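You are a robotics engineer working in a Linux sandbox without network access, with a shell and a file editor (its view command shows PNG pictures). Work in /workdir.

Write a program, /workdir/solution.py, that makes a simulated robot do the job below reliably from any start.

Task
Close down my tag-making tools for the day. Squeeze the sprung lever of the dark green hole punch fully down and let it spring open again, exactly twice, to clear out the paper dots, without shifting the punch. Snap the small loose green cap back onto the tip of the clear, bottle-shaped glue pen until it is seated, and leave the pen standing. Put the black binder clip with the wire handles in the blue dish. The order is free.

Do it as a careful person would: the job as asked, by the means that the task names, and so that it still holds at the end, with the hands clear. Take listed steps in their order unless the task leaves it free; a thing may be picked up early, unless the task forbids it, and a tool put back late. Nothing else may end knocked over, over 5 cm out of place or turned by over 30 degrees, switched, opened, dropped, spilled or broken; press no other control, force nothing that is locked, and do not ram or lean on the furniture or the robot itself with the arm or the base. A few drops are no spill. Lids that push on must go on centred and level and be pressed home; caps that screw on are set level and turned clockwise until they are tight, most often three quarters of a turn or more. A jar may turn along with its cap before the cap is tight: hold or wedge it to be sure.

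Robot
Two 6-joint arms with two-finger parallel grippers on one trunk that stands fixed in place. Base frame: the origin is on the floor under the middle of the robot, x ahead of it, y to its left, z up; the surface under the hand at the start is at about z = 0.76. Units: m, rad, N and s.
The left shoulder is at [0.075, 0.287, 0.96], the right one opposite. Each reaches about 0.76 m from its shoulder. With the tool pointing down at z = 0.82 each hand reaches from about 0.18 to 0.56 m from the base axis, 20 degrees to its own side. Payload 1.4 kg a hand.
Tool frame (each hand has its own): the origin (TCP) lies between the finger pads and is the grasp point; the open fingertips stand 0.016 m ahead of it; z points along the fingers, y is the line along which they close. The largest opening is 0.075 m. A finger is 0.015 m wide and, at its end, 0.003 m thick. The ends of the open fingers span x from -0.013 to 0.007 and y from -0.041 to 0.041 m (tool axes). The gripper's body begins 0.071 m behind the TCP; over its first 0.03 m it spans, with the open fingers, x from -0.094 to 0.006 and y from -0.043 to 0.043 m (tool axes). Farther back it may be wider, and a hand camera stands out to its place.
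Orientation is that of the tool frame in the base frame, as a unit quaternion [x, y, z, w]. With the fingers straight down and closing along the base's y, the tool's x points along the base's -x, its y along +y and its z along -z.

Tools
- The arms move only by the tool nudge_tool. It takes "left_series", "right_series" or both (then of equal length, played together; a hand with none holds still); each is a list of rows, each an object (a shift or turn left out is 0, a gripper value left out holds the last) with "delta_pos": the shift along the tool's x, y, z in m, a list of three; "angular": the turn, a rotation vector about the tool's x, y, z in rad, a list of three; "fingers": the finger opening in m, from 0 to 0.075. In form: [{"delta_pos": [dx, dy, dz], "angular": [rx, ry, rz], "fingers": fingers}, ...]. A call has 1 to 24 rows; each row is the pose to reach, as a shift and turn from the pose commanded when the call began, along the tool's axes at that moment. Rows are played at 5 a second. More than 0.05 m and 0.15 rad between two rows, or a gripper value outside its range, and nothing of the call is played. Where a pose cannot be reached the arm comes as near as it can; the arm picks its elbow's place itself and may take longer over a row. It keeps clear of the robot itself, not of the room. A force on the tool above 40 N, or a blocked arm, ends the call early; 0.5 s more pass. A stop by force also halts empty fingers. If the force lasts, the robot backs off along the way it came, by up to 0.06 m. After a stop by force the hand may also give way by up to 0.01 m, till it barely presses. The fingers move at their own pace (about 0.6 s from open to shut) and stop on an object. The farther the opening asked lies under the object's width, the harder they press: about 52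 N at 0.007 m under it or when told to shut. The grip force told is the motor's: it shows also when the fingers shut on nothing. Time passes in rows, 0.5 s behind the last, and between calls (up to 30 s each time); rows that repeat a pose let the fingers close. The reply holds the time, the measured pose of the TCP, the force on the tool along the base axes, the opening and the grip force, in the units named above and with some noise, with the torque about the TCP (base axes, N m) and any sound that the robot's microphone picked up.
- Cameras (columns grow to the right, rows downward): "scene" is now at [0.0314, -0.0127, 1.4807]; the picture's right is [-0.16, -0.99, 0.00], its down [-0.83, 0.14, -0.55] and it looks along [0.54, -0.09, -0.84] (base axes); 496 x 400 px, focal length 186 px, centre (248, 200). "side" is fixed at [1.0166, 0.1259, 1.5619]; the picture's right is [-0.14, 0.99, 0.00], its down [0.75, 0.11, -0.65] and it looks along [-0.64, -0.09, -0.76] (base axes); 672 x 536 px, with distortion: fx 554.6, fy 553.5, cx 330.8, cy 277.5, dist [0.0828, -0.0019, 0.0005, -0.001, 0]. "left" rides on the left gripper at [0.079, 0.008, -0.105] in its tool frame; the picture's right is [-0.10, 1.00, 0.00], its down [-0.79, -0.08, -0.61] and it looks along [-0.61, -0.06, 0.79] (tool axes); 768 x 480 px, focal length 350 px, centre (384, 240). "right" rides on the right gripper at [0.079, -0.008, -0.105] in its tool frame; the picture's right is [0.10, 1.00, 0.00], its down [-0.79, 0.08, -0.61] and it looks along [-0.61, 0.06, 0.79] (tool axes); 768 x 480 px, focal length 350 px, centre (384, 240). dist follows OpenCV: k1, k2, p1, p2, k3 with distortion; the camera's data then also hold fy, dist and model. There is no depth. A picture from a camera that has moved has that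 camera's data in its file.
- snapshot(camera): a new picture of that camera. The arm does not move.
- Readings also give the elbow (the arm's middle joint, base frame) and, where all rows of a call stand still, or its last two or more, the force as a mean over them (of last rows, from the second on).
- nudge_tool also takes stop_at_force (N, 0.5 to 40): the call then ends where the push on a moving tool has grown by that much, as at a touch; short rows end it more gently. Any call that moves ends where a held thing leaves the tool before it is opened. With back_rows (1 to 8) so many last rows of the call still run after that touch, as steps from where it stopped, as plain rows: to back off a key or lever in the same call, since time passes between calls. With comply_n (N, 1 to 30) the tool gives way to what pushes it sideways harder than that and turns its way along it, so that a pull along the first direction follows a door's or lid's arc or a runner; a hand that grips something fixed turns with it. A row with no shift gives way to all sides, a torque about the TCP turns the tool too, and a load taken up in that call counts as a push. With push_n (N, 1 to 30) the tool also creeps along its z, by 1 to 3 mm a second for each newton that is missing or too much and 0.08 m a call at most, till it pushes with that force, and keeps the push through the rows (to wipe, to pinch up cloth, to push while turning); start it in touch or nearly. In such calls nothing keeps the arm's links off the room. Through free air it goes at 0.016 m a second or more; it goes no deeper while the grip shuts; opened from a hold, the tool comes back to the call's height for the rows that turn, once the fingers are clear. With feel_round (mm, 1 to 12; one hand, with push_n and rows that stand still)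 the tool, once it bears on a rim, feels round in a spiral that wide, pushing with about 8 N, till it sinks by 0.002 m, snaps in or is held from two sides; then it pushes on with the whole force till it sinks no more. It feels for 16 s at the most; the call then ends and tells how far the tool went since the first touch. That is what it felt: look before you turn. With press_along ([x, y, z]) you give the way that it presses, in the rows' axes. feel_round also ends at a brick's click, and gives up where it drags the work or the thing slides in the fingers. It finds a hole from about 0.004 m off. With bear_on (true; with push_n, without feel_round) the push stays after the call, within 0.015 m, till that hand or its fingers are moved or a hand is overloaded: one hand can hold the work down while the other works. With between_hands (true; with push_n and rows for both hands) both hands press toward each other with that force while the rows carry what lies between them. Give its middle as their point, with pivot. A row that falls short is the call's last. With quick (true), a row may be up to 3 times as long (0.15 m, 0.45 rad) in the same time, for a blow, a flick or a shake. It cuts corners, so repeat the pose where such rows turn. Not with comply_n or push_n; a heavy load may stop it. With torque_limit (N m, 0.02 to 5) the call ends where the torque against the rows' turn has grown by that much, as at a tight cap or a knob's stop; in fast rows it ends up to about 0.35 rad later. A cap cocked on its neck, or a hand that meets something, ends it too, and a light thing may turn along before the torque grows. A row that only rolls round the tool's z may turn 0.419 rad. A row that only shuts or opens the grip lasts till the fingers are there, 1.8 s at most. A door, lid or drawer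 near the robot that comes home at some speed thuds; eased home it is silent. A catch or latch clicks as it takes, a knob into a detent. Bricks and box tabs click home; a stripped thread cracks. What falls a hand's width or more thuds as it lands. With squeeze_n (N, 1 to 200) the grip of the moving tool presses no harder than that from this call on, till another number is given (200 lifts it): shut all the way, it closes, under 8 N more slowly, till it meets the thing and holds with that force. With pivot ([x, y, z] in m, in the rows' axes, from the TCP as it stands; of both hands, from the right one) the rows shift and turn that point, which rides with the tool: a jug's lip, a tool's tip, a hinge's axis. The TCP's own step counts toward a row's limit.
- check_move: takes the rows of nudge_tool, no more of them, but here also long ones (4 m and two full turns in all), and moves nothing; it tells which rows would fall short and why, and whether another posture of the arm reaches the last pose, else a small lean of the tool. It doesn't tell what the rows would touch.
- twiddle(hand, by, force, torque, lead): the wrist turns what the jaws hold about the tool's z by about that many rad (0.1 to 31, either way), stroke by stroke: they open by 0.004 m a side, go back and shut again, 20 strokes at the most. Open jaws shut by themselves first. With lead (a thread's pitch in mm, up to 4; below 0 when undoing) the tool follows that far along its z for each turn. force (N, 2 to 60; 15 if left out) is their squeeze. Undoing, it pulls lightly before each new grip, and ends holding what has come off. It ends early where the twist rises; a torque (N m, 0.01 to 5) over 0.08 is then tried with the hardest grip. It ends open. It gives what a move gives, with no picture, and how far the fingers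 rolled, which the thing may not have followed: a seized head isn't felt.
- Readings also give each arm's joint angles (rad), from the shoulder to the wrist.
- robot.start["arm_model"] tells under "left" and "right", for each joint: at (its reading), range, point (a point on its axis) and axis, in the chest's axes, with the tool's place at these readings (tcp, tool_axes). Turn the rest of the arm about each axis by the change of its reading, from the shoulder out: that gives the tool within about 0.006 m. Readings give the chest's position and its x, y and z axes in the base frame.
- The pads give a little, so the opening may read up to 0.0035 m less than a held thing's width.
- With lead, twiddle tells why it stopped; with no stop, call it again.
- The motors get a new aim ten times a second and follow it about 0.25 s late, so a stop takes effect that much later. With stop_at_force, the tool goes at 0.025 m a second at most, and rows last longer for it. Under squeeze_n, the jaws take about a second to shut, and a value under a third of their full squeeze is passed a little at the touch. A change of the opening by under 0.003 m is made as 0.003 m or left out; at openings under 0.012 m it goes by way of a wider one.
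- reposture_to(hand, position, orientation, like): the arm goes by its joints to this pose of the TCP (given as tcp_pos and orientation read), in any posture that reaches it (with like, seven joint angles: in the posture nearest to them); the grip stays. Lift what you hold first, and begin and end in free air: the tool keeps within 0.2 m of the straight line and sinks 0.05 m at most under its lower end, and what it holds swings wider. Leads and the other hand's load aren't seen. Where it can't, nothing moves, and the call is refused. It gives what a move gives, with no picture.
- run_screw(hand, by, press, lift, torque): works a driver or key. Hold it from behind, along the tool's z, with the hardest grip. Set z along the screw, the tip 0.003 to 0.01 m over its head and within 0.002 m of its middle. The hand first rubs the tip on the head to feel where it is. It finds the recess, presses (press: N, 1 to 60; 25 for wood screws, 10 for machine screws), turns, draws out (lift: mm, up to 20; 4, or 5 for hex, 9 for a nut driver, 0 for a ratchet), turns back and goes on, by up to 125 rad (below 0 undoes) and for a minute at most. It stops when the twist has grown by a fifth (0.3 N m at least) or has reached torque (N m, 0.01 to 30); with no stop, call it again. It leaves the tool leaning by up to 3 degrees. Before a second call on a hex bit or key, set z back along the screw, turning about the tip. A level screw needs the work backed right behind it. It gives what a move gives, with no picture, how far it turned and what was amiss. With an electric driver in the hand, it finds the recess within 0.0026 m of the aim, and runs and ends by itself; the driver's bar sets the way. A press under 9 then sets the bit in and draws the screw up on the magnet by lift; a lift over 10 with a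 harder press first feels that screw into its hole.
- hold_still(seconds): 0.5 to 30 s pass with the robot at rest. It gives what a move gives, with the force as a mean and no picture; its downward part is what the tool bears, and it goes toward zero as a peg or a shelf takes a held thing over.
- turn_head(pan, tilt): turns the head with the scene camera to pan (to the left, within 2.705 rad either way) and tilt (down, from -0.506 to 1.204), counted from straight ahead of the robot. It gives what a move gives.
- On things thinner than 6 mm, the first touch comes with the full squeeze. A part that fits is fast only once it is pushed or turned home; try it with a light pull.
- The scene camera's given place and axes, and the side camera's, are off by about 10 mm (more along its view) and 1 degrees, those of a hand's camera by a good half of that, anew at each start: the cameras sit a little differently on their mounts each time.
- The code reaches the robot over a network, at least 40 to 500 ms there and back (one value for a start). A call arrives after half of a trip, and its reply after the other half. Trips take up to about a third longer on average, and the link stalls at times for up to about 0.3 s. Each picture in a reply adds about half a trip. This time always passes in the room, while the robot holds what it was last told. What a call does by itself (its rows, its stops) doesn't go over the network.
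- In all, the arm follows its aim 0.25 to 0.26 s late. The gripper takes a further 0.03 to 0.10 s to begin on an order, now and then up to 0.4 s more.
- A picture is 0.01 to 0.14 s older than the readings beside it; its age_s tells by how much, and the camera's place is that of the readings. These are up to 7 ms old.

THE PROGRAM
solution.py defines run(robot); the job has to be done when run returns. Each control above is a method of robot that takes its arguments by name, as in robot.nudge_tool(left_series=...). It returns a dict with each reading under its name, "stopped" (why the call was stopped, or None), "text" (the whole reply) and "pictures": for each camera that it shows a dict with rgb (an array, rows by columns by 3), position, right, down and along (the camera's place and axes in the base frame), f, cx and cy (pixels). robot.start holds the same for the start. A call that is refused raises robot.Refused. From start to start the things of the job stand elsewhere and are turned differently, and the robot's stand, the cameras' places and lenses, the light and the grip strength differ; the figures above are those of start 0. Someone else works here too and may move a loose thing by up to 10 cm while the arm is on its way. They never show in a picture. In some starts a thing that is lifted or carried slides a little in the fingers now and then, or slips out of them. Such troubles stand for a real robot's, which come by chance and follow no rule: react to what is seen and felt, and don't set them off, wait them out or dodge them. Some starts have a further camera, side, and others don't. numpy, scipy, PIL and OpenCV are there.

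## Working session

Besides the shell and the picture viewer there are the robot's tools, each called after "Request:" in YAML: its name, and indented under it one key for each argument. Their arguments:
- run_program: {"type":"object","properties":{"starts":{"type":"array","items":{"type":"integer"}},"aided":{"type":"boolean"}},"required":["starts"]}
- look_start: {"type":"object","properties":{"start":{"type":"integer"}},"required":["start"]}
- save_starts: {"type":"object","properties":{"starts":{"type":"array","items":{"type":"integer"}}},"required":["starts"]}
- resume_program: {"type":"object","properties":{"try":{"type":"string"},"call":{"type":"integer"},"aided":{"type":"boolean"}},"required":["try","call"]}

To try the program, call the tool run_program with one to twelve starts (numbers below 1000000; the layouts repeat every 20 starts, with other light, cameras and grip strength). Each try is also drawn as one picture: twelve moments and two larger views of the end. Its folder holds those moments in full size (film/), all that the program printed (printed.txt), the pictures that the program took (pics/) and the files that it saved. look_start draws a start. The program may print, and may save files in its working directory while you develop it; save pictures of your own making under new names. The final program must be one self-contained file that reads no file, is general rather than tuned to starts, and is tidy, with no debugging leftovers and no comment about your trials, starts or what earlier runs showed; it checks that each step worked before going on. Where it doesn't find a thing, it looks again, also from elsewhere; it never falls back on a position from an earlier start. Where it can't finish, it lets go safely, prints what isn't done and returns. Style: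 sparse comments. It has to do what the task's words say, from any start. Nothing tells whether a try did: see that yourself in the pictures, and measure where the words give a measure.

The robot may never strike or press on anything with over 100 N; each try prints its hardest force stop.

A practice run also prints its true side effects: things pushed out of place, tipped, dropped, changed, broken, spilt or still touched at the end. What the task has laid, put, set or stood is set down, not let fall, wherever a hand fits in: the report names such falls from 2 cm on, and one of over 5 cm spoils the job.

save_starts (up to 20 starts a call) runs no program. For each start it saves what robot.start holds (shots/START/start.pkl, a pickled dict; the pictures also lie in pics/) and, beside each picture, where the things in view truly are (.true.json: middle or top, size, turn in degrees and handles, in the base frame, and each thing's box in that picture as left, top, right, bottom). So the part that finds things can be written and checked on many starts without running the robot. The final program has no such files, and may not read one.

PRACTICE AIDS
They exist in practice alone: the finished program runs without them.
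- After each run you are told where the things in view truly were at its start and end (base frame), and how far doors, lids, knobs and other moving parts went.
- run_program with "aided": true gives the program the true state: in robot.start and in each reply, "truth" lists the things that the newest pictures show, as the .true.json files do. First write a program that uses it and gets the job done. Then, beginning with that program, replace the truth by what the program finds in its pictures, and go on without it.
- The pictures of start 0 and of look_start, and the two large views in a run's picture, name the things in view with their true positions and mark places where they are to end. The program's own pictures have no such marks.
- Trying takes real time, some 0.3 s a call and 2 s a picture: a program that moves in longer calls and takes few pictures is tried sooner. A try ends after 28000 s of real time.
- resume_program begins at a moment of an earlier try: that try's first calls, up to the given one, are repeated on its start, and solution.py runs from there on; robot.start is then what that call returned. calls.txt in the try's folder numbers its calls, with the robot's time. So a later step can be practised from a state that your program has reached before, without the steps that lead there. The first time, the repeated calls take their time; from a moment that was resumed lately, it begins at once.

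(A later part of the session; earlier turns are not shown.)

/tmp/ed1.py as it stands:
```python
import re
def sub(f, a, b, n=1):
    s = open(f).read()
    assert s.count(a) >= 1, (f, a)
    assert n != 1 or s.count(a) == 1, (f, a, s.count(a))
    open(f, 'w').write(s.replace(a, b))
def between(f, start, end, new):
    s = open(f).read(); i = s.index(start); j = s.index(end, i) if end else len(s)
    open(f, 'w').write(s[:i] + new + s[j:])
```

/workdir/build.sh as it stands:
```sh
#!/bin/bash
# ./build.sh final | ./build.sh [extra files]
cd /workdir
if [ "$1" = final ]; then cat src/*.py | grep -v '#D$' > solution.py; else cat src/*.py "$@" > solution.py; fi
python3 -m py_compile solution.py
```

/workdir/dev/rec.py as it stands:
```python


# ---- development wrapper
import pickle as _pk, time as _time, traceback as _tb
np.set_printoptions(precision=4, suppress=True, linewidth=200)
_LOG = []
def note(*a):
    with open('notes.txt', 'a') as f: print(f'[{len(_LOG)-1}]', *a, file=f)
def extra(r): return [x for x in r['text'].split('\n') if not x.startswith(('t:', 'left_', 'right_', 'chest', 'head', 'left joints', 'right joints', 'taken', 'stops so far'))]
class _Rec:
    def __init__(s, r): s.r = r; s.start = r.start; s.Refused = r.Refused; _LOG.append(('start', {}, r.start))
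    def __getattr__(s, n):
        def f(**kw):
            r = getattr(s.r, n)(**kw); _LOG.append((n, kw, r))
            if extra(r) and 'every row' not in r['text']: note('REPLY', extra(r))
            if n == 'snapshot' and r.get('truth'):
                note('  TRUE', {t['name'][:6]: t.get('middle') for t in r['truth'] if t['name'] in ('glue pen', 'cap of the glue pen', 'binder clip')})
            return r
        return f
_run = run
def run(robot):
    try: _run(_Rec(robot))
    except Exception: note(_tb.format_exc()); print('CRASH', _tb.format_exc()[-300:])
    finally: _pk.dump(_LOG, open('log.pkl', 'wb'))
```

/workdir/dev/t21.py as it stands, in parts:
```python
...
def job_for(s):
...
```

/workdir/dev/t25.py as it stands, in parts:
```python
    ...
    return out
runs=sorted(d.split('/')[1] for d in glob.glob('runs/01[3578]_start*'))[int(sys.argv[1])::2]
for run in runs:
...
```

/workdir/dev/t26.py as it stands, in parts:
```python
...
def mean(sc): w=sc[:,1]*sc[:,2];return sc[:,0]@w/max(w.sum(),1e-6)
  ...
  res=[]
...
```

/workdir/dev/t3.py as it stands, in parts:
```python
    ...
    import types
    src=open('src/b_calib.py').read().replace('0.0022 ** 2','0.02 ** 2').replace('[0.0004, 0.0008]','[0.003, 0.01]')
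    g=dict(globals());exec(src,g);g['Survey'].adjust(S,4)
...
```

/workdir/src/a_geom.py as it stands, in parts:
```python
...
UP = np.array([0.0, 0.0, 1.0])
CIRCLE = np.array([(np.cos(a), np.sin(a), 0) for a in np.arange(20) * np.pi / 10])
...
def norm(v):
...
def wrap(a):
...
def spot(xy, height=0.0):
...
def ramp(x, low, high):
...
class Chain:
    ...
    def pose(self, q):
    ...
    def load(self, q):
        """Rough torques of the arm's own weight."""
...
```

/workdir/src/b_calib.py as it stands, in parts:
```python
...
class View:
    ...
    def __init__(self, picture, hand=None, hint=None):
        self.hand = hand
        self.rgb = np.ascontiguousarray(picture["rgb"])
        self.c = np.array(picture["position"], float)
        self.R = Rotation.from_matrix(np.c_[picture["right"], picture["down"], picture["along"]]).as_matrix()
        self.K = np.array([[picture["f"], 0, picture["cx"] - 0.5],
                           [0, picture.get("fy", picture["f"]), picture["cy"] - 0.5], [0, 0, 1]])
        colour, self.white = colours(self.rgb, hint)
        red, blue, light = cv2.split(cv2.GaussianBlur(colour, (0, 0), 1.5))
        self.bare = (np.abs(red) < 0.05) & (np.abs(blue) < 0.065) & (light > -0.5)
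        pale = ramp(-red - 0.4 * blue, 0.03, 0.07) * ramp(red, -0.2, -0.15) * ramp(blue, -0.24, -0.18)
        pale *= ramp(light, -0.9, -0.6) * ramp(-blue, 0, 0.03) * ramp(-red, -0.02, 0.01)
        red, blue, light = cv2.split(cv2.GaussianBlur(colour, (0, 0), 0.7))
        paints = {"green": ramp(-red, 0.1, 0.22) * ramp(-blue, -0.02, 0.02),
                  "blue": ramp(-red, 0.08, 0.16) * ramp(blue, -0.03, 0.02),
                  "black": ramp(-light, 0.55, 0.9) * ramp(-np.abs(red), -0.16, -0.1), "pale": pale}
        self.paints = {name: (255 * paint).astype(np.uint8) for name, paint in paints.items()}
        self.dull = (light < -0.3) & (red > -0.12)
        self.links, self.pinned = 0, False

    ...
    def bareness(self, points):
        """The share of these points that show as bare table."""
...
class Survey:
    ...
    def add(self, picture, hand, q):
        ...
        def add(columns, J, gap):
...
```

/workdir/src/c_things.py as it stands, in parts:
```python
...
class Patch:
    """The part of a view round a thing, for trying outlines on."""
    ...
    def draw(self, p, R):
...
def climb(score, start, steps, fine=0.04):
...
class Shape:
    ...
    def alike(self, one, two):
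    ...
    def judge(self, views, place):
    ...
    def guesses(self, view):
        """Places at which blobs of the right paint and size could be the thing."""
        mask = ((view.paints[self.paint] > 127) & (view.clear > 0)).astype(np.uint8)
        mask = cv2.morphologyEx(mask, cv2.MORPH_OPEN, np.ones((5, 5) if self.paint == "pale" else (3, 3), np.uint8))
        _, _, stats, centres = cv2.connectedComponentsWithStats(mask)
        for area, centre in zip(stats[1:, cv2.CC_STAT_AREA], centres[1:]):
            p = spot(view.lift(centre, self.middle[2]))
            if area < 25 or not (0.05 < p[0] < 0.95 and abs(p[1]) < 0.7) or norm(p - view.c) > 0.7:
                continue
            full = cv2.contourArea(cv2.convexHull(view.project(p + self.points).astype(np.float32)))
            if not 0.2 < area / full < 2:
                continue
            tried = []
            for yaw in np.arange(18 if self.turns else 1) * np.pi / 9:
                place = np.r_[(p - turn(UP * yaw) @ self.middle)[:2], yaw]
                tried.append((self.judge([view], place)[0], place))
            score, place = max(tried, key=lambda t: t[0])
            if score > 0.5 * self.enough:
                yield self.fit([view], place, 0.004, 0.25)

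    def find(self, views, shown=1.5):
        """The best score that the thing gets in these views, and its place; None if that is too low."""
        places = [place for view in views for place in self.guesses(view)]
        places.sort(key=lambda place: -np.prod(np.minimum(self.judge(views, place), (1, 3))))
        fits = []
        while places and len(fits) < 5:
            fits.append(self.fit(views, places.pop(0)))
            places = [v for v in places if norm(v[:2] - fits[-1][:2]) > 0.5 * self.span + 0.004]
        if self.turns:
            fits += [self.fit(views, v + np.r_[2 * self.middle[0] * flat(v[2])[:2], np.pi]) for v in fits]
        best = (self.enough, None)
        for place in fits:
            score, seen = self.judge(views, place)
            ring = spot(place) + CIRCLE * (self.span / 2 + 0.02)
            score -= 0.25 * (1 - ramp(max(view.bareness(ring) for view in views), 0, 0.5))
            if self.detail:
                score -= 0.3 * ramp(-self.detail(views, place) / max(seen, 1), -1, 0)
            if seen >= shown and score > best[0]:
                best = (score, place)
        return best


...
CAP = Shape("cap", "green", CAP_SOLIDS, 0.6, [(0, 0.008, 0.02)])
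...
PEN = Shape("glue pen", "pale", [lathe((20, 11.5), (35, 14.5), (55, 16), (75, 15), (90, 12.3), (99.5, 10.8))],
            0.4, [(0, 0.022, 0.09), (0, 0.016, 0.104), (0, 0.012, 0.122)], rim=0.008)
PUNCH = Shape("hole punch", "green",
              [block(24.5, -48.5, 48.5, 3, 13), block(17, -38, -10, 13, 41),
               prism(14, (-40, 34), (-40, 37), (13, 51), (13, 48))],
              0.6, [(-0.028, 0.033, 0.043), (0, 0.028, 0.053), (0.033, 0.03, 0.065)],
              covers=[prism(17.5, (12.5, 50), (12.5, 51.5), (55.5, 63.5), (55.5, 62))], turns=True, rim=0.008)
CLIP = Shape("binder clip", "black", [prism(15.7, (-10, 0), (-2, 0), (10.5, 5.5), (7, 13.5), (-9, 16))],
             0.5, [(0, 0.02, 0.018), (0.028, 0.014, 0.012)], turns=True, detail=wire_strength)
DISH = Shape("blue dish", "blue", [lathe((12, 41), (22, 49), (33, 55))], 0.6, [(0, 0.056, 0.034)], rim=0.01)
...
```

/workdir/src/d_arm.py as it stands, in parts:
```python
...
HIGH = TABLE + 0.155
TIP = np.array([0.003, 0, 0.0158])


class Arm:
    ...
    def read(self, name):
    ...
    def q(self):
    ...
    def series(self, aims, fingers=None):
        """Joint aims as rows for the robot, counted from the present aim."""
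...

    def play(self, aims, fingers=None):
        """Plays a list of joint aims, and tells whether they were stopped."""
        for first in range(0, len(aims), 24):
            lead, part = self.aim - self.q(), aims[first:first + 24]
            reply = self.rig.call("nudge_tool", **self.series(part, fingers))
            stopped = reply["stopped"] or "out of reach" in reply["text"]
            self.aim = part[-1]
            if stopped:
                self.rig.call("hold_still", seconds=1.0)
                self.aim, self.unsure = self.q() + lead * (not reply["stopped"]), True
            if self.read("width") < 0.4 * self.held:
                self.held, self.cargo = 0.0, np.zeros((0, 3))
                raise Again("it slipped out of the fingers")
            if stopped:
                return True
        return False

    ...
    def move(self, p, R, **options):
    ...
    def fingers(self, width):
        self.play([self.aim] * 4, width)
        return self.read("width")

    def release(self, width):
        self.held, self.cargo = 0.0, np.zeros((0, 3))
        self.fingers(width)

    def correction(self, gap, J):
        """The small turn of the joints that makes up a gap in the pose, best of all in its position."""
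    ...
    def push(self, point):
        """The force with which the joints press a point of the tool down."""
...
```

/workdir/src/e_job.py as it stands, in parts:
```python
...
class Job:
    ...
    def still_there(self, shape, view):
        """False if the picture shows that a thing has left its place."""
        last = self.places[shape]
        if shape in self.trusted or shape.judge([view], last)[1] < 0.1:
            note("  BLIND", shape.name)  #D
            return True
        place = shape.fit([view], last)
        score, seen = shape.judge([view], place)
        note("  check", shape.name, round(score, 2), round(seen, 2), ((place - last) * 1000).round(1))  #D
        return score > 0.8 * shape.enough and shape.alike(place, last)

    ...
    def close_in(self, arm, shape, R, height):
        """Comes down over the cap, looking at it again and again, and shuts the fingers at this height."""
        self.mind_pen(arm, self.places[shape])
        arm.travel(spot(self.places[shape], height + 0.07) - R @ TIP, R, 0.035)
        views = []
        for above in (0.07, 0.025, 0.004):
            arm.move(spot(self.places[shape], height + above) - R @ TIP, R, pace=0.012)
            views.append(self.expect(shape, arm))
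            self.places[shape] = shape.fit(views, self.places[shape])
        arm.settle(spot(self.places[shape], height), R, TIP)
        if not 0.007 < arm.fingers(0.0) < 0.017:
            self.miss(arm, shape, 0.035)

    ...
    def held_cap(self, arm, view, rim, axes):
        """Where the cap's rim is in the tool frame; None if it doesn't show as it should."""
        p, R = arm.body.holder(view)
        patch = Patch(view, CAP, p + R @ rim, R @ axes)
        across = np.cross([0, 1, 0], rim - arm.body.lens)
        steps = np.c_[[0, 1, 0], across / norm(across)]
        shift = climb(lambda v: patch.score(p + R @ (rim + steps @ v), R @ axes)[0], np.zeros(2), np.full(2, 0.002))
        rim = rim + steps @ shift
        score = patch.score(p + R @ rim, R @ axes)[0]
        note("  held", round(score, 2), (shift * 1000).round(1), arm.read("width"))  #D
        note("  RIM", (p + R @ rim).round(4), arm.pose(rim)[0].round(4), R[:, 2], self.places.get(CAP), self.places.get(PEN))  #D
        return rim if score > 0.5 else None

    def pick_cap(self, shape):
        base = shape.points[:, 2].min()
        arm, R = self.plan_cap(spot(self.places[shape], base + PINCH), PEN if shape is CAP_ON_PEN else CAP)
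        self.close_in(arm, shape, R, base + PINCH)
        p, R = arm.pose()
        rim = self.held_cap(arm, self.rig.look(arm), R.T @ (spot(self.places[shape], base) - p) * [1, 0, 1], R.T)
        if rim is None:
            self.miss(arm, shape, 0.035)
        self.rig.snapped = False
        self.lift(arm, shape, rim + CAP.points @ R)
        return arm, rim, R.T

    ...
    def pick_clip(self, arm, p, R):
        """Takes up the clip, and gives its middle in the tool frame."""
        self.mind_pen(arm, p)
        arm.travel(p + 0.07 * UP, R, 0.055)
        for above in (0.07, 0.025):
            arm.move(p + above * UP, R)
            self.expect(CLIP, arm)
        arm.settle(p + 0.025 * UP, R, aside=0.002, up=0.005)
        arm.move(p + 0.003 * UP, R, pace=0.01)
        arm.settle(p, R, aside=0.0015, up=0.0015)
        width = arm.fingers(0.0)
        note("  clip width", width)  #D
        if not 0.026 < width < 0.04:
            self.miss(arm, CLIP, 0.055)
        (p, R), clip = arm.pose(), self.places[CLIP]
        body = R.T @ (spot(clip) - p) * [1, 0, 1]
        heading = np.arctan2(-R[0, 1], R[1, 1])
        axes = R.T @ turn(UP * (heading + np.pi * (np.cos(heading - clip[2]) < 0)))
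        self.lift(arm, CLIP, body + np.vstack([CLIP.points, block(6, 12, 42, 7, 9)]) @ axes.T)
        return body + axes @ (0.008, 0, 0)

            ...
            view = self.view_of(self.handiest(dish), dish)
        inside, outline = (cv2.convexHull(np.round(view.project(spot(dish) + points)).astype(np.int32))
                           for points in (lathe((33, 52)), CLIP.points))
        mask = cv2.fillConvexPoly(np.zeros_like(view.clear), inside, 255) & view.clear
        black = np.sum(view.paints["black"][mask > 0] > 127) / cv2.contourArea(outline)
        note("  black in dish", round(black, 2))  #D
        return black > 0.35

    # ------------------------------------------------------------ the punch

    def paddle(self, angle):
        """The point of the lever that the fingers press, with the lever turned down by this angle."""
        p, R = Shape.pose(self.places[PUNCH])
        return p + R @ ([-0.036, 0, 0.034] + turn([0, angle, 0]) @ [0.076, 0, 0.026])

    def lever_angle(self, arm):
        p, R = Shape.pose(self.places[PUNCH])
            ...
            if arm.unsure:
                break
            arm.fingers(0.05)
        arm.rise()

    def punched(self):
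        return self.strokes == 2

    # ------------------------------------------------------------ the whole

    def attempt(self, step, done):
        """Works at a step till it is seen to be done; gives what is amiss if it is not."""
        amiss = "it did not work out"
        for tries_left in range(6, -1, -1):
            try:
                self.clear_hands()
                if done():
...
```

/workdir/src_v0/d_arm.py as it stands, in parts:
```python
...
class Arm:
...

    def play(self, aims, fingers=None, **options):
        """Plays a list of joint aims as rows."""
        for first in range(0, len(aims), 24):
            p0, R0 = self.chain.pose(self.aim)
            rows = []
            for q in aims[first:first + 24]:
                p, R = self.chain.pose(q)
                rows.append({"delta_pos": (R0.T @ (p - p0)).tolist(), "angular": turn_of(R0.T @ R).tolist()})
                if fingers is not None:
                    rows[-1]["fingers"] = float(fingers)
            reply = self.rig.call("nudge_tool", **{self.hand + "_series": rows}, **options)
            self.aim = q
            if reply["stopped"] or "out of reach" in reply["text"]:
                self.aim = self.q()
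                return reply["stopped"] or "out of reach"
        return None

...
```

```bash
cd /workdir/dev && cat > t30.py <<'E'
exec(open('t26.py').read().split('for k,sh')[0])
for f in sorted(glob.glob('runs/*/fits.pkl')):
  s=int(f.split('start')[1].split('/')[0]);V=load(f.split('/')[1]);vs=[V[i] for i in V.calls[:16]]
  for k,sh in dict(CLIP=CLIP,DISH=DISH,CAP=CAP).items():
        tp=job_for(s%20).places[sh]
        for pl,sc,det in pickle.load(open(f,'rb'))[k]:
            seen=sc[:,1].sum() if len(sc) else 0
            if seen<1.5 or norm(pl[:2]-tp[:2])<0.035: continue
            v=mean(sc)-(0.3*ramp(-det/max(seen,1),-1,0) if sh.detail else 0)
            ring=spot(pl)+CIRCLE*(sh.span/2+0.02);b=np.array([x.bareness(ring) for x in vs]);v-=0.25*(1-ramp(b.max(),0,0.5))
            if v>sh.enough-0.05: print(f[5:16],k,pl[:2],round(v,2),round(seen,1),np.sort(b)[::-1][:4])
E
export OMP_NUM_THREADS=1; python3 t30.py | head -30
```

```text
013_start10 DISH [ 0.684 -0.104] 0.64 9.4 [0.5  0.45 0.45 0.4 ]
013_start10 DISH [ 0.675 -0.094] 0.61 9.4 [0.55 0.55 0.5  0.5 ]
013_start10 DISH [ 0.667 -0.157] 0.59 11.1 [0.45 0.45 0.45 0.45]
013_start10 CAP [ 0.268 -0.17 ] 0.56 4.9 [0.65 0.65 0.6  0.5 ]
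013_start11 CLIP [ 0.574 -0.502] 0.6 3.5 [0.5  0.45 0.35 0.2 ]
013_start11 DISH [ 0.711 -0.081] 0.65 9.6 [0.5  0.45 0.45 0.45]
013_start11 DISH [ 0.701 -0.071] 0.61 9.6 [0.55 0.55 0.55 0.5 ]
013_start11 DISH [ 0.695 -0.132] 0.6 12.0 [0.5  0.45 0.45 0.45]
013_start11 CAP [ 0.299 -0.163] 0.55 7.0 [0.65 0.6  0.55 0.5 ]
013_start12 DISH [ 0.624 -0.084] 0.62 10.4 [0.45 0.45 0.4  0.4 ]
013_start2/ CLIP [ 0.517 -0.469] 0.65 2.3 [0.55 0.25 0.25 0.2 ]
013_start2/ DISH [ 0.661 -0.058] 0.61 9.6 [0.45 0.45 0.35 0.35]
013_start2/ CAP [ 0.248 -0.129] 0.55 5.4 [0.65 0.65 0.55 0.55]
013_start4/ CLIP [ 0.528 -0.403] 0.53 4.0 [0.45 0.15 0.15 0.1 ]
013_start4/ CLIP [ 0.526 -0.404] 0.47 4.0 [0.4  0.15 0.1  0.1 ]
013_start4/ DISH [ 0.697 -0.013] 0.62 8.9 [0.45 0.45 0.45 0.45]
013_start4/ DISH [ 0.682 -0.065] 0.62 10.6 [0.5  0.5  0.5  0.45]
013_start9/ CLIP [ 0.756 -0.666] 0.53 4.0 [1.  1.  0.7 0.5]
013_start9/ CLIP [ 0.518 -0.472] 0.49 1.8 [0.25 0.15 0.1  0.05]
013_start9/ CLIP [ 0.755 -0.664] 0.51 4.0 [1.  1.  0.7 0.5]
013_start9/ DISH [ 0.684 -0.077] 0.64 9.2 [0.55 0.5  0.45 0.45]
013_start9/ DISH [ 0.669 -0.133] 0.59 10.8 [0.45 0.45 0.45 0.4 ]
015_start13 DISH [ 0.649 -0.119] 0.65 10.2 [0.5  0.5  0.45 0.45]
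015_start13 DISH [ 0.633 -0.168] 0.61 11.4 [0.55 0.5  0.5  0.5 ]
015_start14 CLIP [ 0.52 -0.4 ] 0.53 2.9 [0.3 0.2 0.1 0.1]
015_start14 DISH [ 0.692 -0.018] 0.64 8.7 [0.5  0.45 0.45 0.4 ]
015_start14 DISH [ 0.673 -0.056] 0.6 9.1 [0.5  0.45 0.45 0.4 ]
015_start15 CLIP [ 0.917 -0.222] 0.58 8.0 [0.5 0.4 0.4 0.3]
015_start15 CLIP [ 0.925 -0.223] 0.52 8.0 [0.6  0.5  0.45 0.4 ]
015_start16 DISH [ 0.648 -0.043] 0.62 9.4 [0.45 0.45 0.45 0.45]
```

```bash
cd /workdir/dev && cat > t30.py <<'E'
exec(open('t26.py').read().split('for k,sh')[0])
R={}
for f in sorted(glob.glob('runs/*/fits.pkl')):
  s=int(f.split('start')[1].split('/')[0]);V=load(f.split('/')[1]);vs=[V[i] for i in V.calls[:16]]
  for k,sh in dict(CLIP=CLIP,DISH=DISH,CAP=CAP,PEN=PEN,PUNCH=PUNCH).items():
        tp=job_for(s%20).places[sh]
        for pl,sc,det in pickle.load(open(f,'rb'))[k]:
            seen=sc[:,1].sum() if len(sc) else 0
            if seen<1.5: continue
            v=mean(sc)-(0.3*ramp(-det/max(seen,1),-1,0) if sh.detail else 0)
            ring=spot(pl)+CIRCLE*(sh.span/2+0.02);b=np.sort([x.bareness(ring) for x in vs])[::-1]
            t=norm(pl[:2]-tp[:2])<0.035
            if t and abs(wrap(pl[2]-tp[2]))>0.5: continue
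            R.setdefault((k,t,f if t else 0),[]).append((v,b[0],b[:2].mean(),b[:3].mean()))
for k in('CLIP','DISH','CAP','PEN','PUNCH'):
    T=np.array([max(v) for (kk,t,f),v in R.items() if kk==k and t]);F=np.array(R[k,False,0])
    print(k,'true bare min',T[:,1:].min(0),[ (round((T[:,0]-0.25*(1-ramp(T[:,c],0.2,0.8))).min(),2),round((F[:,0]-0.25*(1-ramp(F[:,c],0.2,0.8))).max(),2)) for c in(1,2,3)])
E
export OMP_NUM_THREADS=1; python3 t30.py | sed 's/np.float64//g'
```

```text
CLIP true bare min [1.    0.975 0.967] [((0.55), (0.55)), ((0.55), (0.53)), ((0.55), (0.53))]
DISH true bare min [0.55  0.525 0.517] [((0.81), (0.54)), ((0.8), (0.53)), ((0.8), (0.53))]
CAP true bare min [1. 1. 1.] [((0.82), (0.5)), ((0.82), (0.5)), ((0.82), (0.5))]
PEN true bare min [0.6   0.575 0.567] [((0.68), (0.28)), ((0.67), (0.28)), ((0.66), (0.28))]
PUNCH true bare min [0.8  0.75 0.7 ] [((0.81), (0.2)), ((0.81), (0.19)), ((0.78), (0.17))]
```

```bash
cd /workdir && cat > /tmp/e6.py <<'E'
exec(open('/tmp/ed1.py').read())
J='src/e_job.py';C='src/c_things.py';B='src/b_calib.py'
sub(C,'''            score -= 0.25 * (1 - ramp(max(view.bareness(ring) for view in views), 0, 0.5))
''','''            score -= 0.25 * (1 - ramp(np.mean(sorted(view.bareness(ring) for view in views)[-2:]), 0.2, 0.8))
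''')
sub(C,'0.05 < p[0] < 0.95 and abs(p[1]) < 0.7','0.05 < p[0] < 0.87 and abs(p[1]) < 0.6')
sub(B,'''        red, blue, light = cv2.split(cv2.GaussianBlur(colour, (0, 0), 0.7))
''','''        grey = ramp(blue, -0.16, -0.09)
        red, blue, light = cv2.split(cv2.GaussianBlur(colour, (0, 0), 0.7))
''')
sub(B,'-0.16, -0.1), "pale"','-0.16, -0.1) * grey, "pale"')
E
python3 /tmp/e6.py; ./build.sh dev/rec.py; cd dev; cat > t31.py <<'E'
from t21 import *
for run in sorted(d.split('/')[1] for d in glob.glob('runs/01[3578]_start*'))[int(sys.argv[1])::2]:
    s=int(run.split('start')[1]);V=load(run);vs=[V[i] for i in V.calls[:16]];tp=job_for(s%20).places[CLIP]
    sc,pl=CLIP.find(vs);g=CLIP.guesses
    CLIP.guesses=lambda v:(p for p in g(v) if norm(p[:2]-tp[:2])>0.05);e=CLIP.enough
    f=CLIP.find(vs);del CLIP.guesses
    print(run,round(sc,2),pl is not None and norm(pl[:2]-tp[:2])<0.035 and abs(wrap(pl[2]-tp[2]))<0.3,f if f[1] is not None else '',flush=True)
E
export OMP_NUM_THREADS=1 OPENBLAS_NUM_THREADS=1; (python3 t31.py 0 & python3 t31.py 1; wait) 2>&1 | sort | tr '\n' ';'
```

```text
013_start10 0.63 True ;013_start11 0.85 True ;013_start12 0.83 True ;013_start2 0.81 True ;013_start4 0.85 True ;013_start9 0.82 True ;015_start13 0.87 True ;015_start14 0.89 True ;015_start15 0.86 True ;015_start16 0.79 True ;015_start17 0.83 True ;015_start18 0.88 True ;015_start19 0.79 True ;015_start32 0.83 True ;015_start40 0.87 True ;017_start10 0.62 True ;017_start13 0.87 True ;017_start15 0.86 True ;017_start41 0.82 True ;017_start60 0.86 True ;018_start10 0.59 True ;018_start50 0.55 True ;
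```

```bash
cd /workdir && cat > dev/drop.py <<'E'


_lift = Job.lift
_dropped = set()
def _drop(self, arm, shape, cargo):
    _lift(self, arm, shape, cargo)
    if shape.name in _dropped: return
    _dropped.add(shape.name)
    rng = np.random.default_rng(int(abs(self.rig.robot.start['left_force'][0]) * 1000 + arm.q()[0] * 1e3) % 9999)
    p, R = arm.pose(); h = rng.uniform(0.02, 0.1)
    arm.move(p + h * UP, R)
    note('DROP', shape.name, round(h + 0.03, 3))
    held, arm.held = arm.held, 0
    arm.fingers(0.05); arm.held = held
    arm.fingers(0.0)
Job.lift = _drop
E
sed -i "s/note('  TRUE', {t\['name'\]\[:6\]: t.get('middle')/note('  TRUE', {t['name'][:6]: (t.get('middle') or t.get('centre'), t.get('size'), t.get('yaw'))/" dev/rec.py; ./build.sh dev/rec.py dev/drop.py
```

```text
(no output)
```

Request:
run_program:
  starts: [2,5,15,8]
  aided: true

```text
start 2: the program ran to its end; ended at 433 s after 258 calls; force stops 0; side effects: none; picture: runs/019_start2/film.png
truly, at the start (base frame, m): punch lever middle [0.297, -0.156, 0.81], turned to -0.0 degrees (shut 0.0, open 22.0); glue pen middle [0.387, 0.057, 0.817], turned -159.0 degrees; binder clip middle [0.5, 0.138, 0.768], turned 18.0 degrees; blue sorting dish middle [0.615, 0.086, 0.776], turned 20.0 degrees; one-hole punch middle [0.286, -0.145, 0.78], turned -135.0 degrees; cap of the glue pen middle [0.445, 0.021, 0.769], turned -135.0 degrees; stapler arm middle [0.426, -0.324, 0.774], turned to -0.0 degrees (shut 0.0, open 7.0); staple magazine middle [0.408, -0.338, 0.774], turned to -0.0 degrees (shut 0.0, open 4.0); rose-gold stapler middle [0.402, -0.347, 0.774], turned -32.0 degrees; cream hang card with a checked header middle [0.547, -0.199, 0.762], turned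 -130.0 degrees; brown kraft card middle [0.439, -0.353, 0.76], turned -101.0 degrees; plain white card middle [0.573, -0.209, 0.76], turned -142.0 degrees; aged tan card middle [0.512, -0.32, 0.761], turned -180.0 degrees; blue side tab of the game carton middle [0.626, -0.104, 0.772], turned to -0.0 degrees (shut -5.0, open 150.0); strip of tape backing middle [0.52, -0.346, 0.762], its own corners [[0.522, -0.331, 0.763], [0.51, -0.357, 0.762], [0.517, -0.361, 0.762], [0.528, -0.333, 0.763]], 100% lying open; windmill postage stamp middle [0.622, -0.23, 0.762], turned -131.0 degrees
truly, at the end (base frame, m): punch lever middle [0.298, -0.155, 0.81], turned to -0.0 degrees (shut 0.0, open 22.0); glue pen middle [0.387, 0.057, 0.817], turned -159.0 degrees; binder clip middle [0.609, 0.089, 0.772], turned 68.0 degrees; blue sorting dish middle [0.615, 0.086, 0.776], turned 20.0 degrees; strip of white gauze middle [0.187, -0.442, 0.761], its own corners [[0.221, -0.377, 0.761], [0.124, -0.485, 0.76], [0.152, -0.509, 0.76], [0.248, -0.398, 0.762]], 96% lying open; art brush middle [0.315, -0.576, 0.765], turned -45.0 degrees; pale yellow card middle [0.421, -0.46, 0.76], turned -141.0 degrees; rose-gold stapler middle [0.402, -0.347, 0.774], turned -32.0 degrees; staple magazine middle [0.408, -0.338, 0.774], turned to -0.0 degrees (shut 0.0, open 4.0); cut-out tea card middle [0.452, -0.519, 0.764], turned -149.0 degrees; stapler arm middle [0.426, -0.324, 0.774], turned to -0.0 degrees (shut 0.0, open 7.0); open white scrap box middle [0.477, -0.53, 0.782], turned -139.0 degrees; brown kraft card middle [0.439, -0.353, 0.76], turned -101.0 degrees; narrow dust flap of the white box middle [0.518, -0.48, 0.81], turned to -0.0 degrees (shut 155.0, open 0.0); cut-out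 ticket card middle [0.49, -0.56, 0.764], turned -123.0 degrees; strip of peeled liner middle [0.51, -0.461, 0.764], turned -152.0 degrees
truly, parts that move: punch lever turns from 0 (shut) to 22 (open) degrees: -0 at the start, -0 to 22 on the way, -0 at the end; stapler arm turns from 0 (shut) to 7 (open) degrees: -0 at the start, -0 to -0 on the way, -0 at the end; staple magazine turns from 0 (shut) to 4 (open) degrees: -0 at the start, -0 to -0 on the way, -0 at the end; blue side tab of the game carton turns from -5 (shut) to 150 (open) degrees: -0 at the start, -0 to -0 on the way, -0 at the end; narrow dust flap of the white box turns from 155 (shut) to 0 (open) degrees: -0 at the start, -0 to -0 on the way, -0 at the end; barcode flap of the game carton turns from -5 (shut) to 150 (open) degrees: -0 at the start, -0 to -0 on the way, -0 at the end

start 5: the program ran to its end; ended at 388 s after 225 calls; force stops 0; side effects: none; picture: runs/019_start5/film.png
truly, at the start (base frame, m): punch lever middle [0.297, -0.156, 0.81], turned to -0.0 degrees (shut 0.0, open 22.0); glue pen middle [0.313, -0.044, 0.817], turned -103.0 degrees; binder clip middle [0.467, 0.087, 0.768], turned 22.0 degrees; blue sorting dish middle [0.641, 0.234, 0.776], turned 15.0 degrees; one-hole punch middle [0.286, -0.145, 0.78], turned -135.0 degrees; cap of the glue pen middle [0.445, 0.021, 0.769], turned -135.0 degrees; stapler arm middle [0.426, -0.324, 0.774], turned to -0.0 degrees (shut 0.0, open 7.0); staple magazine middle [0.408, -0.337, 0.774], turned to -0.0 degrees (shut 0.0, open 4.0); rose-gold stapler middle [0.402, -0.347, 0.774], turned -32.0 degrees; cream hang card with a checked header middle [0.547, -0.199, 0.762], turned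 -130.0 degrees; brown kraft card middle [0.439, -0.353, 0.76], turned -101.0 degrees; plain white card middle [0.573, -0.209, 0.76], turned -142.0 degrees; aged tan card middle [0.512, -0.32, 0.761], turned -180.0 degrees; blue side tab of the game carton middle [0.626, -0.104, 0.772], turned to -0.0 degrees (shut -5.0, open 150.0); strip of tape backing middle [0.52, -0.346, 0.762], its own corners [[0.522, -0.331, 0.763], [0.51, -0.357, 0.762], [0.517, -0.361, 0.762], [0.528, -0.333, 0.763]], 100% lying open; strip of white gauze middle [0.187, -0.442, 0.761], its own corners [[0.221, -0.377, 0.761], [0.124, -0.485, 0.76], [0.152, -0.509, 0.76], [0.248, -0.398, 0.762]], 96% lying open
truly, at the end (base frame, m): punch lever middle [0.298, -0.155, 0.81], turned to -0.0 degrees (shut 0.0, open 22.0); glue pen middle [0.313, -0.044, 0.817], turned -103.0 degrees; binder clip middle [0.634, 0.234, 0.772], turned 84.0 degrees; blue sorting dish middle [0.641, 0.234, 0.776], turned 15.0 degrees; strip of white gauze middle [0.187, -0.442, 0.761], its own corners [[0.221, -0.377, 0.761], [0.124, -0.485, 0.76], [0.152, -0.509, 0.76], [0.248, -0.398, 0.762]], 96% lying open; art brush middle [0.315, -0.576, 0.765], turned -45.0 degrees; pale yellow card middle [0.421, -0.46, 0.76], turned -141.0 degrees; rose-gold stapler middle [0.402, -0.347, 0.774], turned -32.0 degrees; staple magazine middle [0.408, -0.337, 0.774], turned to -0.0 degrees (shut 0.0, open 4.0); cut-out tea card middle [0.452, -0.519, 0.764], turned -149.0 degrees; stapler arm middle [0.426, -0.324, 0.774], turned to -0.0 degrees (shut 0.0, open 7.0); open white scrap box middle [0.477, -0.53, 0.782], turned -139.0 degrees; brown kraft card middle [0.439, -0.353, 0.76], turned -101.0 degrees; narrow dust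 flap of the white box middle [0.518, -0.48, 0.81], turned to -0.0 degrees (shut 155.0, open 0.0); cut-out ticket card middle [0.49, -0.56, 0.764], turned -123.0 degrees; strip of peeled liner middle [0.51, -0.461, 0.764], turned -152.0 degrees
truly, parts that move: punch lever turns from 0 (shut) to 22 (open) degrees: -0 at the start, -0 to 22 on the way, -0 at the end; stapler arm turns from 0 (shut) to 7 (open) degrees: -0 at the start, -0 to -0 on the way, -0 at the end; staple magazine turns from 0 (shut) to 4 (open) degrees: -0 at the start, -0 to -0 on the way, -0 at the end; blue side tab of the game carton turns from -5 (shut) to 150 (open) degrees: -0 at the start, -0 to -0 on the way, -0 at the end; narrow dust flap of the white box turns from 155 (shut) to 0 (open) degrees: -0 at the start, -0 to -0 on the way, -0 at the end; barcode flap of the game carton turns from -5 (shut) to 150 (open) degrees: -0 at the start, -0 to -0 on the way, -0 at the end

start 15: the program ran to its end; ended at 432 s after 248 calls; force stops 0; side effects: none; picture: runs/019_start15/film.png
truly, at the start (base frame, m): punch lever middle [0.57, -0.15, 0.81], turned to -0.0 degrees (shut 0.0, open 22.0); glue pen middle [0.42, -0.022, 0.817], turned 6.0 degrees; binder clip middle [0.451, 0.147, 0.768], turned 57.0 degrees; blue sorting dish middle [0.623, 0.196, 0.776], turned -10.0 degrees; cap of the glue pen middle [0.55, 0.08, 0.769], turned -90.0 degrees; one-hole punch middle [0.555, -0.15, 0.78], turned -90.0 degrees
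truly, at the end (base frame, m): punch lever middle [0.571, -0.15, 0.81], turned to -0.0 degrees (shut 0.0, open 22.0); glue pen middle [0.42, -0.022, 0.817], turned 6.0 degrees; binder clip middle [0.616, 0.197, 0.772], turned 79.0 degrees; blue sorting dish middle [0.623, 0.196, 0.776], turned -10.0 degrees
truly, parts that move: punch lever turns from 0 (shut) to 22 (open) degrees: -0 at the start, -0 to 22 on the way, -0 at the end; blue side tab of the game carton turns from -5 (shut) to 150 (open) degrees: -0 at the start, -0 to -0 on the way, -0 at the end; barcode flap of the game carton turns from -5 (shut) to 150 (open) degrees: -0 at the start, -0 to -0 on the way, -0 at the end; stapler arm turns from 0 (shut) to 7 (open) degrees: -0 at the start, -0 to -0 on the way, -0 at the end; staple magazine turns from 0 (shut) to 4 (open) degrees: -0 at the start, -0 to -0 on the way, -0 at the end

start 8: the program ran to its end; ended at 397 s after 244 calls; force stops 1, the hardest at 40 N; side effects: none; picture: runs/019_start8/film.png
truly, at the start (base frame, m): punch lever middle [0.333, -0.191, 0.81], turned to -0.0 degrees (shut 0.0, open 22.0); glue pen middle [0.545, -0.042, 0.817], turned 165.0 degrees; binder clip middle [0.482, 0.156, 0.768], turned 96.0 degrees; blue sorting dish middle [0.629, 0.198, 0.776], turned 54.0 degrees; rose-gold stapler middle [0.437, -0.382, 0.774], turned -32.0 degrees; art brush middle [0.35, -0.612, 0.765], turned -45.0 degrees; staple magazine middle [0.444, -0.373, 0.774], turned to -0.0 degrees (shut 0.0, open 4.0); pale yellow card middle [0.456, -0.495, 0.76], turned -141.0 degrees; stapler arm middle [0.461, -0.359, 0.774], turned to -0.0 degrees (shut 0.0, open 7.0); brown kraft card middle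 [0.475, -0.388, 0.76], turned -101.0 degrees; cut-out tea card middle [0.488, -0.555, 0.764], turned -149.0 degrees; cap of the glue pen middle [0.481, -0.014, 0.769], turned -135.0 degrees; open white scrap box middle [0.513, -0.565, 0.782], turned -139.0 degrees; narrow dust flap of the white box middle [0.553, -0.515, 0.81], turned to -0.0 degrees (shut 155.0, open 0.0); piece of inked corrugated board middle [0.55, -0.486, 0.762], turned -135.0 degrees; strip of peeled liner middle [0.546, -0.496, 0.764], turned -152.0 degrees
truly, at the end (base frame, m): punch lever middle [0.333, -0.191, 0.81], turned to -0.0 degrees (shut 0.0, open 22.0); glue pen middle [0.547, -0.042, 0.817], turned 164.0 degrees; binder clip middle [0.622, 0.196, 0.772], turned 79.0 degrees; blue sorting dish middle [0.629, 0.198, 0.776], turned 54.0 degrees; strip of white gauze middle [0.223, -0.477, 0.761], its own corners [[0.257, -0.412, 0.761], [0.16, -0.521, 0.76], [0.187, -0.544, 0.76], [0.283, -0.434, 0.762]], 96% lying open; art brush middle [0.35, -0.612, 0.765], turned -45.0 degrees; rose-gold stapler middle [0.437, -0.382, 0.774], turned -32.0 degrees; pale yellow card middle [0.456, -0.495, 0.76], turned -141.0 degrees; staple magazine middle [0.444, -0.373, 0.774], turned to -0.0 degrees (shut 0.0, open 4.0); stapler arm middle [0.461, -0.359, 0.774], turned to -0.0 degrees (shut 0.0, open 7.0); brown kraft card middle [0.475, -0.388, 0.76], turned -101.0 degrees; cut-out tea card middle [0.488, -0.555, 0.764], turned -149.0 degrees; open white scrap box middle [0.513, -0.565, 0.782], turned -139.0 degrees; narrow dust flap of the white box middle [0.553, -0.515, 0.81], turned to -0.0 degrees (shut 155.0, open 0.0); piece of inked corrugated board middle [0.55, -0.486, 0.762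], turned -135.0 degrees; strip of peeled liner middle [0.546, -0.496, 0.764], turned -152.0 degrees
truly, parts that move: punch lever turns from 0 (shut) to 22 (open) degrees: -0 at the start, -0 to 22 on the way, -0 at the end; staple magazine turns from 0 (shut) to 4 (open) degrees: -0 at the start, -0 to -0 on the way, -0 at the end; stapler arm turns from 0 (shut) to 7 (open) degrees: -0 at the start, -0 to -0 on the way, -0 at the end; narrow dust flap of the white box turns from 155 (shut) to 0 (open) degrees: -0 at the start, -0 to -0 on the way, -0 at the end; barcode flap of the game carton turns from -5 (shut) to 150 (open) degrees: -0 at the start, -0 to -0 on the way, -0 at the end; blue side tab of the game carton turns from -5 (shut) to 150 (open) degrees: -0 at the start, -0 to -0 on the way, -0 at the end
```

```bash
cd /workdir && python3 sumry.py 019 | cut -c1-1500
```

```text
019_start2 minlink 4|cap:0.82, 0.7, 0.6|pen:0.79|punch:0.85|clip:0.81|dish:0.87|cap 2.392|@61 DROP cap 0.072|@63 AGAIN it slipped out of the fingers|@70 cap:0.67, 0.6, 0.6[0.4508 0.0193 0. ]|cap 2.433|snap@9.0|@114 capped 0.91 1.0 [0.8 0.1 0. ]|clip 0.27|@124 check binder clip 0.64 1.0 [-1.7 6.2 40. ]|@131 clip:0.87[0.5109 0.1208 1.8946]|@131 AGAIN the binder clip did not show in its place|clip 0.27|@138 BLIND binder clip|@140 BLIND binder clip|@146 DROP binder clip 0.128|@147 REPLY ['heard: thud']|@148 AGAIN it slipped out of the fingers|blk0.0|@157 clip:0.88[0.5088 0.1213 1.8874]|clip 0.27|@166 check binder clip 0.65 1.0 [-1.8 6. 29.1]|@173 clip:0.87[0.5088 0.1211 1.896 ]|@173 AGAIN the binder clip did not show in its place|clip 0.27|@180 BLIND binder clip|@182 BLIND binder clip|drop 0.22|@189 low|blk1.02|punch 0.8 R|T|L24.2/32.2|T|L23.8/30.5|@255 capped 0.92 1.0 [-0.3 -0.1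 0. ]|blk0.94
019_start5 minlink 4|cap:0.88, 0.77, 0.6|pen:0.77|punch:0.78|clip:0.85|dish:0.89|cap 1.220 R|@55 DROP cap 0.091|@57 AGAIN it slipped out of the fingers|@65 cap:0.89, 0.75, 0.6[0.4425 0.0104 0. ]|cap 1.215 R|snap@7.5|@116 capped 0.93 1.0 [ 0.6 -0. 0. ]|clip 0.23|@125 check binder clip 0.77 1.0 [ -1.6 4.8 -86.6]|@130 DROP binder clip 0.116|@131 REPLY ['heard: thud']|@132 AGAIN it slipped out of the fingers|blk0.0|@141 clip:0.89[0.4744 0.0729 2.0061]|clip 0.22|@150 check binder clip 0.77 1.0 [ -1.5 3.6 -119.3]|drop 0.22|@155 low|blk1.0|punch 0.8 R|T|L24.9/31.6|T|L25.2/30.6|@222 capped 0.93 1.0 [-0.2 -0.2 0. ]|blk0.99
019_start8 minlink 4|cap:0.9, 0.76, 0.6|pen:0.83|punch:0.88|clip:0.87|dish:0.9|cap 1.839|@55 REPLY ['stopped in row 1 (left hand): the force on the tool passed its limit at 40 N (the readings are from after the stop); the commanded pose is now the measured one']|@57 held 0.99 [ 0.2 -5.1] 0.0104|@59 DROP cap 0.062|@61 AGAIN it slipped out of the fingers|@71 cap:0.91, 0.75, 0.6[ 0.4773 -0.0035 0. ]|cap 1.722|snap@10.5|@131 capped 0.9 1.0 [2.3 0.2 0. ]|clip 0.08|@148 DROP binder clip 0.093|@149 REPLY ['heard: thud']|@150 AGAIN it slipped out of the fingers|blk0.0|@159 clip:0.88[0.4918 0.1656 3.2537]|clip 0.08|drop 0.0|@175 low|blk0.99|punch 0.9 R|T|L24.5/31.7|T|L24.2/31.4|@240 capped 0.89 1.0 [ 0.1 -0.1 0. ]|blk1.01
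019_start15 minlink 5|cap:0.86, 0.73, 0.6|pen:0.67|punch:0.8|clip:0.86|dish:0.84|cap 1.138|@54 DROP cap 0.113|@55 REPLY ['heard: thud']|@56 AGAIN it slipped out of the fingers|@63 cap:0.88, 0.75, 0.6[0.5523 0.0779 0. ]|cap 1.130|@89 held 0.68 [-0.8 2.1] 0.0105|snap@7.5|@114 capped 0.93 1.0 [ 0.8 -0.5 0. ]|clip 0.03|@122 check binder clip 0.0 1.0 [0. 0. 0.]|@129 clip:0.84[0.5008 0.0685 2.3288]|@129 AGAIN the binder clip did not show in its place|clip 0.06|@143 DROP binder clip 0.115|@144 REPLY ['heard: thud']|@145 AGAIN it slipped out of the fingers|blk0.0|@154 clip:0.87[0.4996 0.0677 2.3368]|clip 0.06|drop 0.22|@172 low|blk0.94|punch 1.9 R|@191 BLIND hole punch|@193 check hole punch 0.89 0.23 [-0.1 -1.7 70.5]|T|L26.3/24.5|@207 REPLY ['stopped in row 2 (right hand): the arm was blocked (hand on something outside); the commanded pose is now the measured one']|punch 1.9 R|@220 BLIND hole punch|@222 check hole punch 0.89 0.21 [ 0.5 -1.8 77.3]|T|L23.2/22.8|@235 REPLY ['stopped in row 2 (right hand): the arm was blocked (hand on something outside); the commanded pose is now the measured one']|@244 capped 0.93 1.0 [-0.1 0. 0. ]|blk0.94
```

```bash
cd /workdir/dev && cat > t32.py <<'E'
from lib import *
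ims=[]
def ov(run,call,shape,place):
    V=load(run);v=V[call];p=Patch(v,shape,*shape.pose(place));b,a=p.draw(*shape.pose(place))
    M=np.c_[np.eye(2),-p.corner]*p.zoom*2
    im=cv2.warpAffine(v.rgb[...,::-1].copy(),M,(256,256),flags=cv2.INTER_CUBIC);im=(255*(im/255)**0.6).astype(np.uint8)
    pm=cv2.resize(np.dstack([(1-p.clear).reshape(128,128)*200,p.paint.reshape(128,128)*255,b*0.6]).astype(np.uint8),(256,256))
    ims.append(np.vstack([im,pm]))
ov('019_start2',166,CLIP,np.array([0.5088,0.1213,1.8874]));ov('019_start2',182,CLIP,np.array([0.5088,0.1213,1.8874]));ov('019_start5',150,CLIP,np.array([0.4744,0.0729,2.0061]))
L=pickle.load(open('runs/019_start15/log.pkl','rb'));ims.append(cv2.resize(L[89][2]['pictures']['left']['rgb'][150:350,284:484,::-1],(512,512)))
cv2.imwrite('v/a.png',np.hstack(ims))
L=pickle.load(open('runs/019_start8/log.pkl','rb'))
for i in range(50,59):
    n,kw,r=L[i];print(i,n,len(kw.get('left_series',[])),[r.get('left_'+k) for k in('tcp_pos','width','force','joint angles')])
E
export OMP_NUM_THREADS=1; python3 t32.py; cd ..; sed -n '/plan cap/,/DROP/p' runs/019_start8/notes.txt | grep -v TRUE | head -9 | cut -c1-130
```

```text
50 nudge_tool 3 [[0.4711, -0.018, 0.7933], 0.035, [0.7, 1.0, 1.3], [0.648, 0.745, 0.0, 1.679, 0.049, 1.548, 0.04]]
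51 snapshot 0 [None, None, None, None]
52 nudge_tool 2 [[0.471, -0.0182, 0.79], 0.035, [0.6, -0.4, 1.0], [0.648, 0.752, 0.0, 1.679, 0.042, 1.548, 0.04]]
53 nudge_tool 2 [[0.4712, -0.0187, 0.7883], 0.035, [0.5, -0.4, 1.3], [0.649, 0.756, 0.0, 1.686, 0.028, 1.548, 0.04]]
54 nudge_tool 2 [[0.4711, -0.0187, 0.7881], 0.035, [-0.7, 1.3, 1.7], [0.649, 0.756, 0.0, 1.686, 0.028, 1.548, 0.04]]
55 nudge_tool 4 [[0.473, -0.02, 0.7927], 0.0104, [-0.7, 0.2, 1.0], [0.648, 0.749, 0.0, 1.682, 0.028, 1.546, 0.04]]
56 hold_still 0 [[0.4729, -0.0199, 0.7926], 0.0104, [0.0, 0.6, 1.3], [0.648, 0.749, 0.0, 1.682, 0.028, 1.546, 0.04]]
57 snapshot 0 [None, None, None, None]
58 nudge_tool 5 [[0.471, -0.018, 0.8158], 0.0104, [0.7, 0.2, -2.7], [0.648, 0.698, 0.0, 1.656, 0.119, 1.546, 0.04]]
[41] plan cap 1.8399863580500693 left [ 0.4696 -0.3422 -0.8139]
[43]   check glue pen 0.74 1.0 [ 1.4 -1.3  0. ]
[47]   check cap 0.94 1.0 [ 0.1 -0.1  0. ]
[49]   check cap 0.95 1.0 [ 0.3 -0.2  0. ]
[51]   check cap 0.93 1.0 [ 0.4 -0.2  0. ]
[54]   settle 3 [ 0.8 -0.4  1.  -1.6 -3.5  1.1]
[55] REPLY ['stopped in row 1 (left hand): the force on the tool passed its limit at 40 N (the readings are from after the stop); 
[57]   held 0.99 [ 0.2 -5.1] 0.0104
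[57]   RIM [ 0.4807 -0.0057  0.7644] [ 0.4809 -0.0062  0.7646] [ 0.4723 -0.3467 -0.8104] [ 0.479  -0.0051  0.    ] [ 0.5431 -0.031
```

View /workdir/v/a.png

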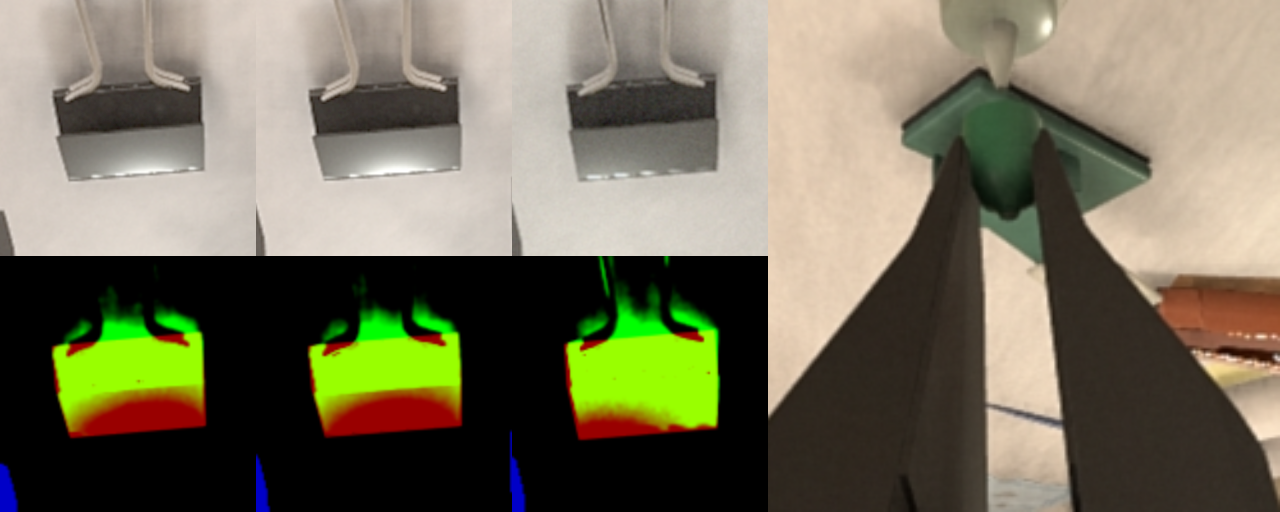

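```bash
cd /workdir && grep -o '"name": "punch lever"[^}]*}' <(tr -d '\n' < shots/15/pics/000_side.true.json | tr -s ' ') | cut -c1-400; cat > /tmp/e7.py <<'E'
exec(open('/tmp/ed1.py').read())
J='src/e_job.py';C='src/c_things.py';A='src/d_arm.py'
sub(J,'''        if shape in self.trusted or shape.judge([view], last)[1] < 0.1:
''','''        before, seen = shape.judge([view], last)
        if shape in self.trusted or seen < 0.1:
''')
sub(J,'''        score, seen = shape.judge([view], place)
        note("  check", shape.name, round(score, 2), round(seen, 2), ((place - last) * 1000).round(1))  #D
        return score > 0.8 * shape.enough and shape.alike(place, last)''','''        score = shape.judge([view], place)[0]
        note("  check", shape.name, round(score, 2), round(seen, 2), ((place - last) * 1000).round(1), round(before, 2))  #D
        return score > 0.8 * shape.enough and (shape.alike(place, last) or before > 0.75 * score)''')
between(J,'        shift = climb(lambda v: patch.score(p + R @ (rim','    def pick_cap','''
        def score(shift):
            return patch.score(p + R @ (rim + steps @ shift), R @ axes)[0]

        still = np.zeros(2)
        shift = climb(score, still, np.full(2, 0.002))
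        note("  held", round(score(shift), 2), (shift * 1000).round(1), arm.read("width"), round(score(still), 2))  #D
        if score(shift) < 0.5:
            return None
        doubtful = score(shift) < 0.8 and score(still) > 0.7 * score(shift)
        return rim if doubtful else rim + steps @ shift

''')
sub(A,'def play(self, aims, fingers=None):','def play(self, aims, fingers=None, **options):')
sub(A,'**self.series(part, fingers))','**self.series(part, fingers), **options)')
sub(A,'''        self.play([self.aim] * 4, width)
        return self.read("width")
''','''        self.play([self.aim] * 4, width)

    def grip(self):
        """Shuts the fingers softly, then firmly, and gives their opening."""
        for squeeze in (15, 200):
            self.play([self.aim] * 4, 0.0, squeeze_n=squeeze)
        return self.read("width")
''')
sub(J,'if not 0.007 < arm.fingers(0.0) < 0.017','if not 0.007 < arm.grip() < 0.017')
sub(J,'width = arm.fingers(0.0)','width = arm.grip()')
sub(A,'''TIP = np.array([0.003, 0, 0.0158])
''','''TIP = np.array([0.003, 0, 0.0158])
TOE = np.array([0.0073, 0, 0.0158])  # the corner of the fingertips that is lowest when they lean
''')
s=open(J).read();i=s.index('# ------------------------------------------------------------ the punch');j=s.index('# ------------------------------------------------------------ the whole')
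open(J,'w').write(s[:i]+s[i:j].replace('TIP','TOE').replace('0.076','0.078').replace('0.026','0.0266')+s[j:])
E
python3 /tmp/e7.py; cat > dev/lever.py <<'E'


_la = Job.lever_angle
def _lever(self, arm):
    a = _la(self, arm)
    if a > 0.3 or a < 0.06:
        r = self.rig.robot.r.snapshot(camera=arm.hand)
        note('  TLEV', round(np.degrees(a), 1), round(arm.push(TOE), 1), [{k: v for k, v in t.items() if k not in ('box', 'name', 'size')} for t in r['truth'] if t['name'] == 'punch lever'])
    return a
Job.lever_angle = _lever
Job.pen_capped = lambda s: True
Job.clip_stowed = lambda s: True
E
./build.sh dev/rec.py dev/lever.py
```

```text
"name": "punch lever", "centre": [0.57, -0.15, 0.81], "moves": "turns", "axis": [0.0, 1.0, 0.0], "pivot": [0.519, -0.15, 0.794], "now": -0.0, "shut_open": [0.0, 22.0], "box": [343, 393, 404, 426]}
```

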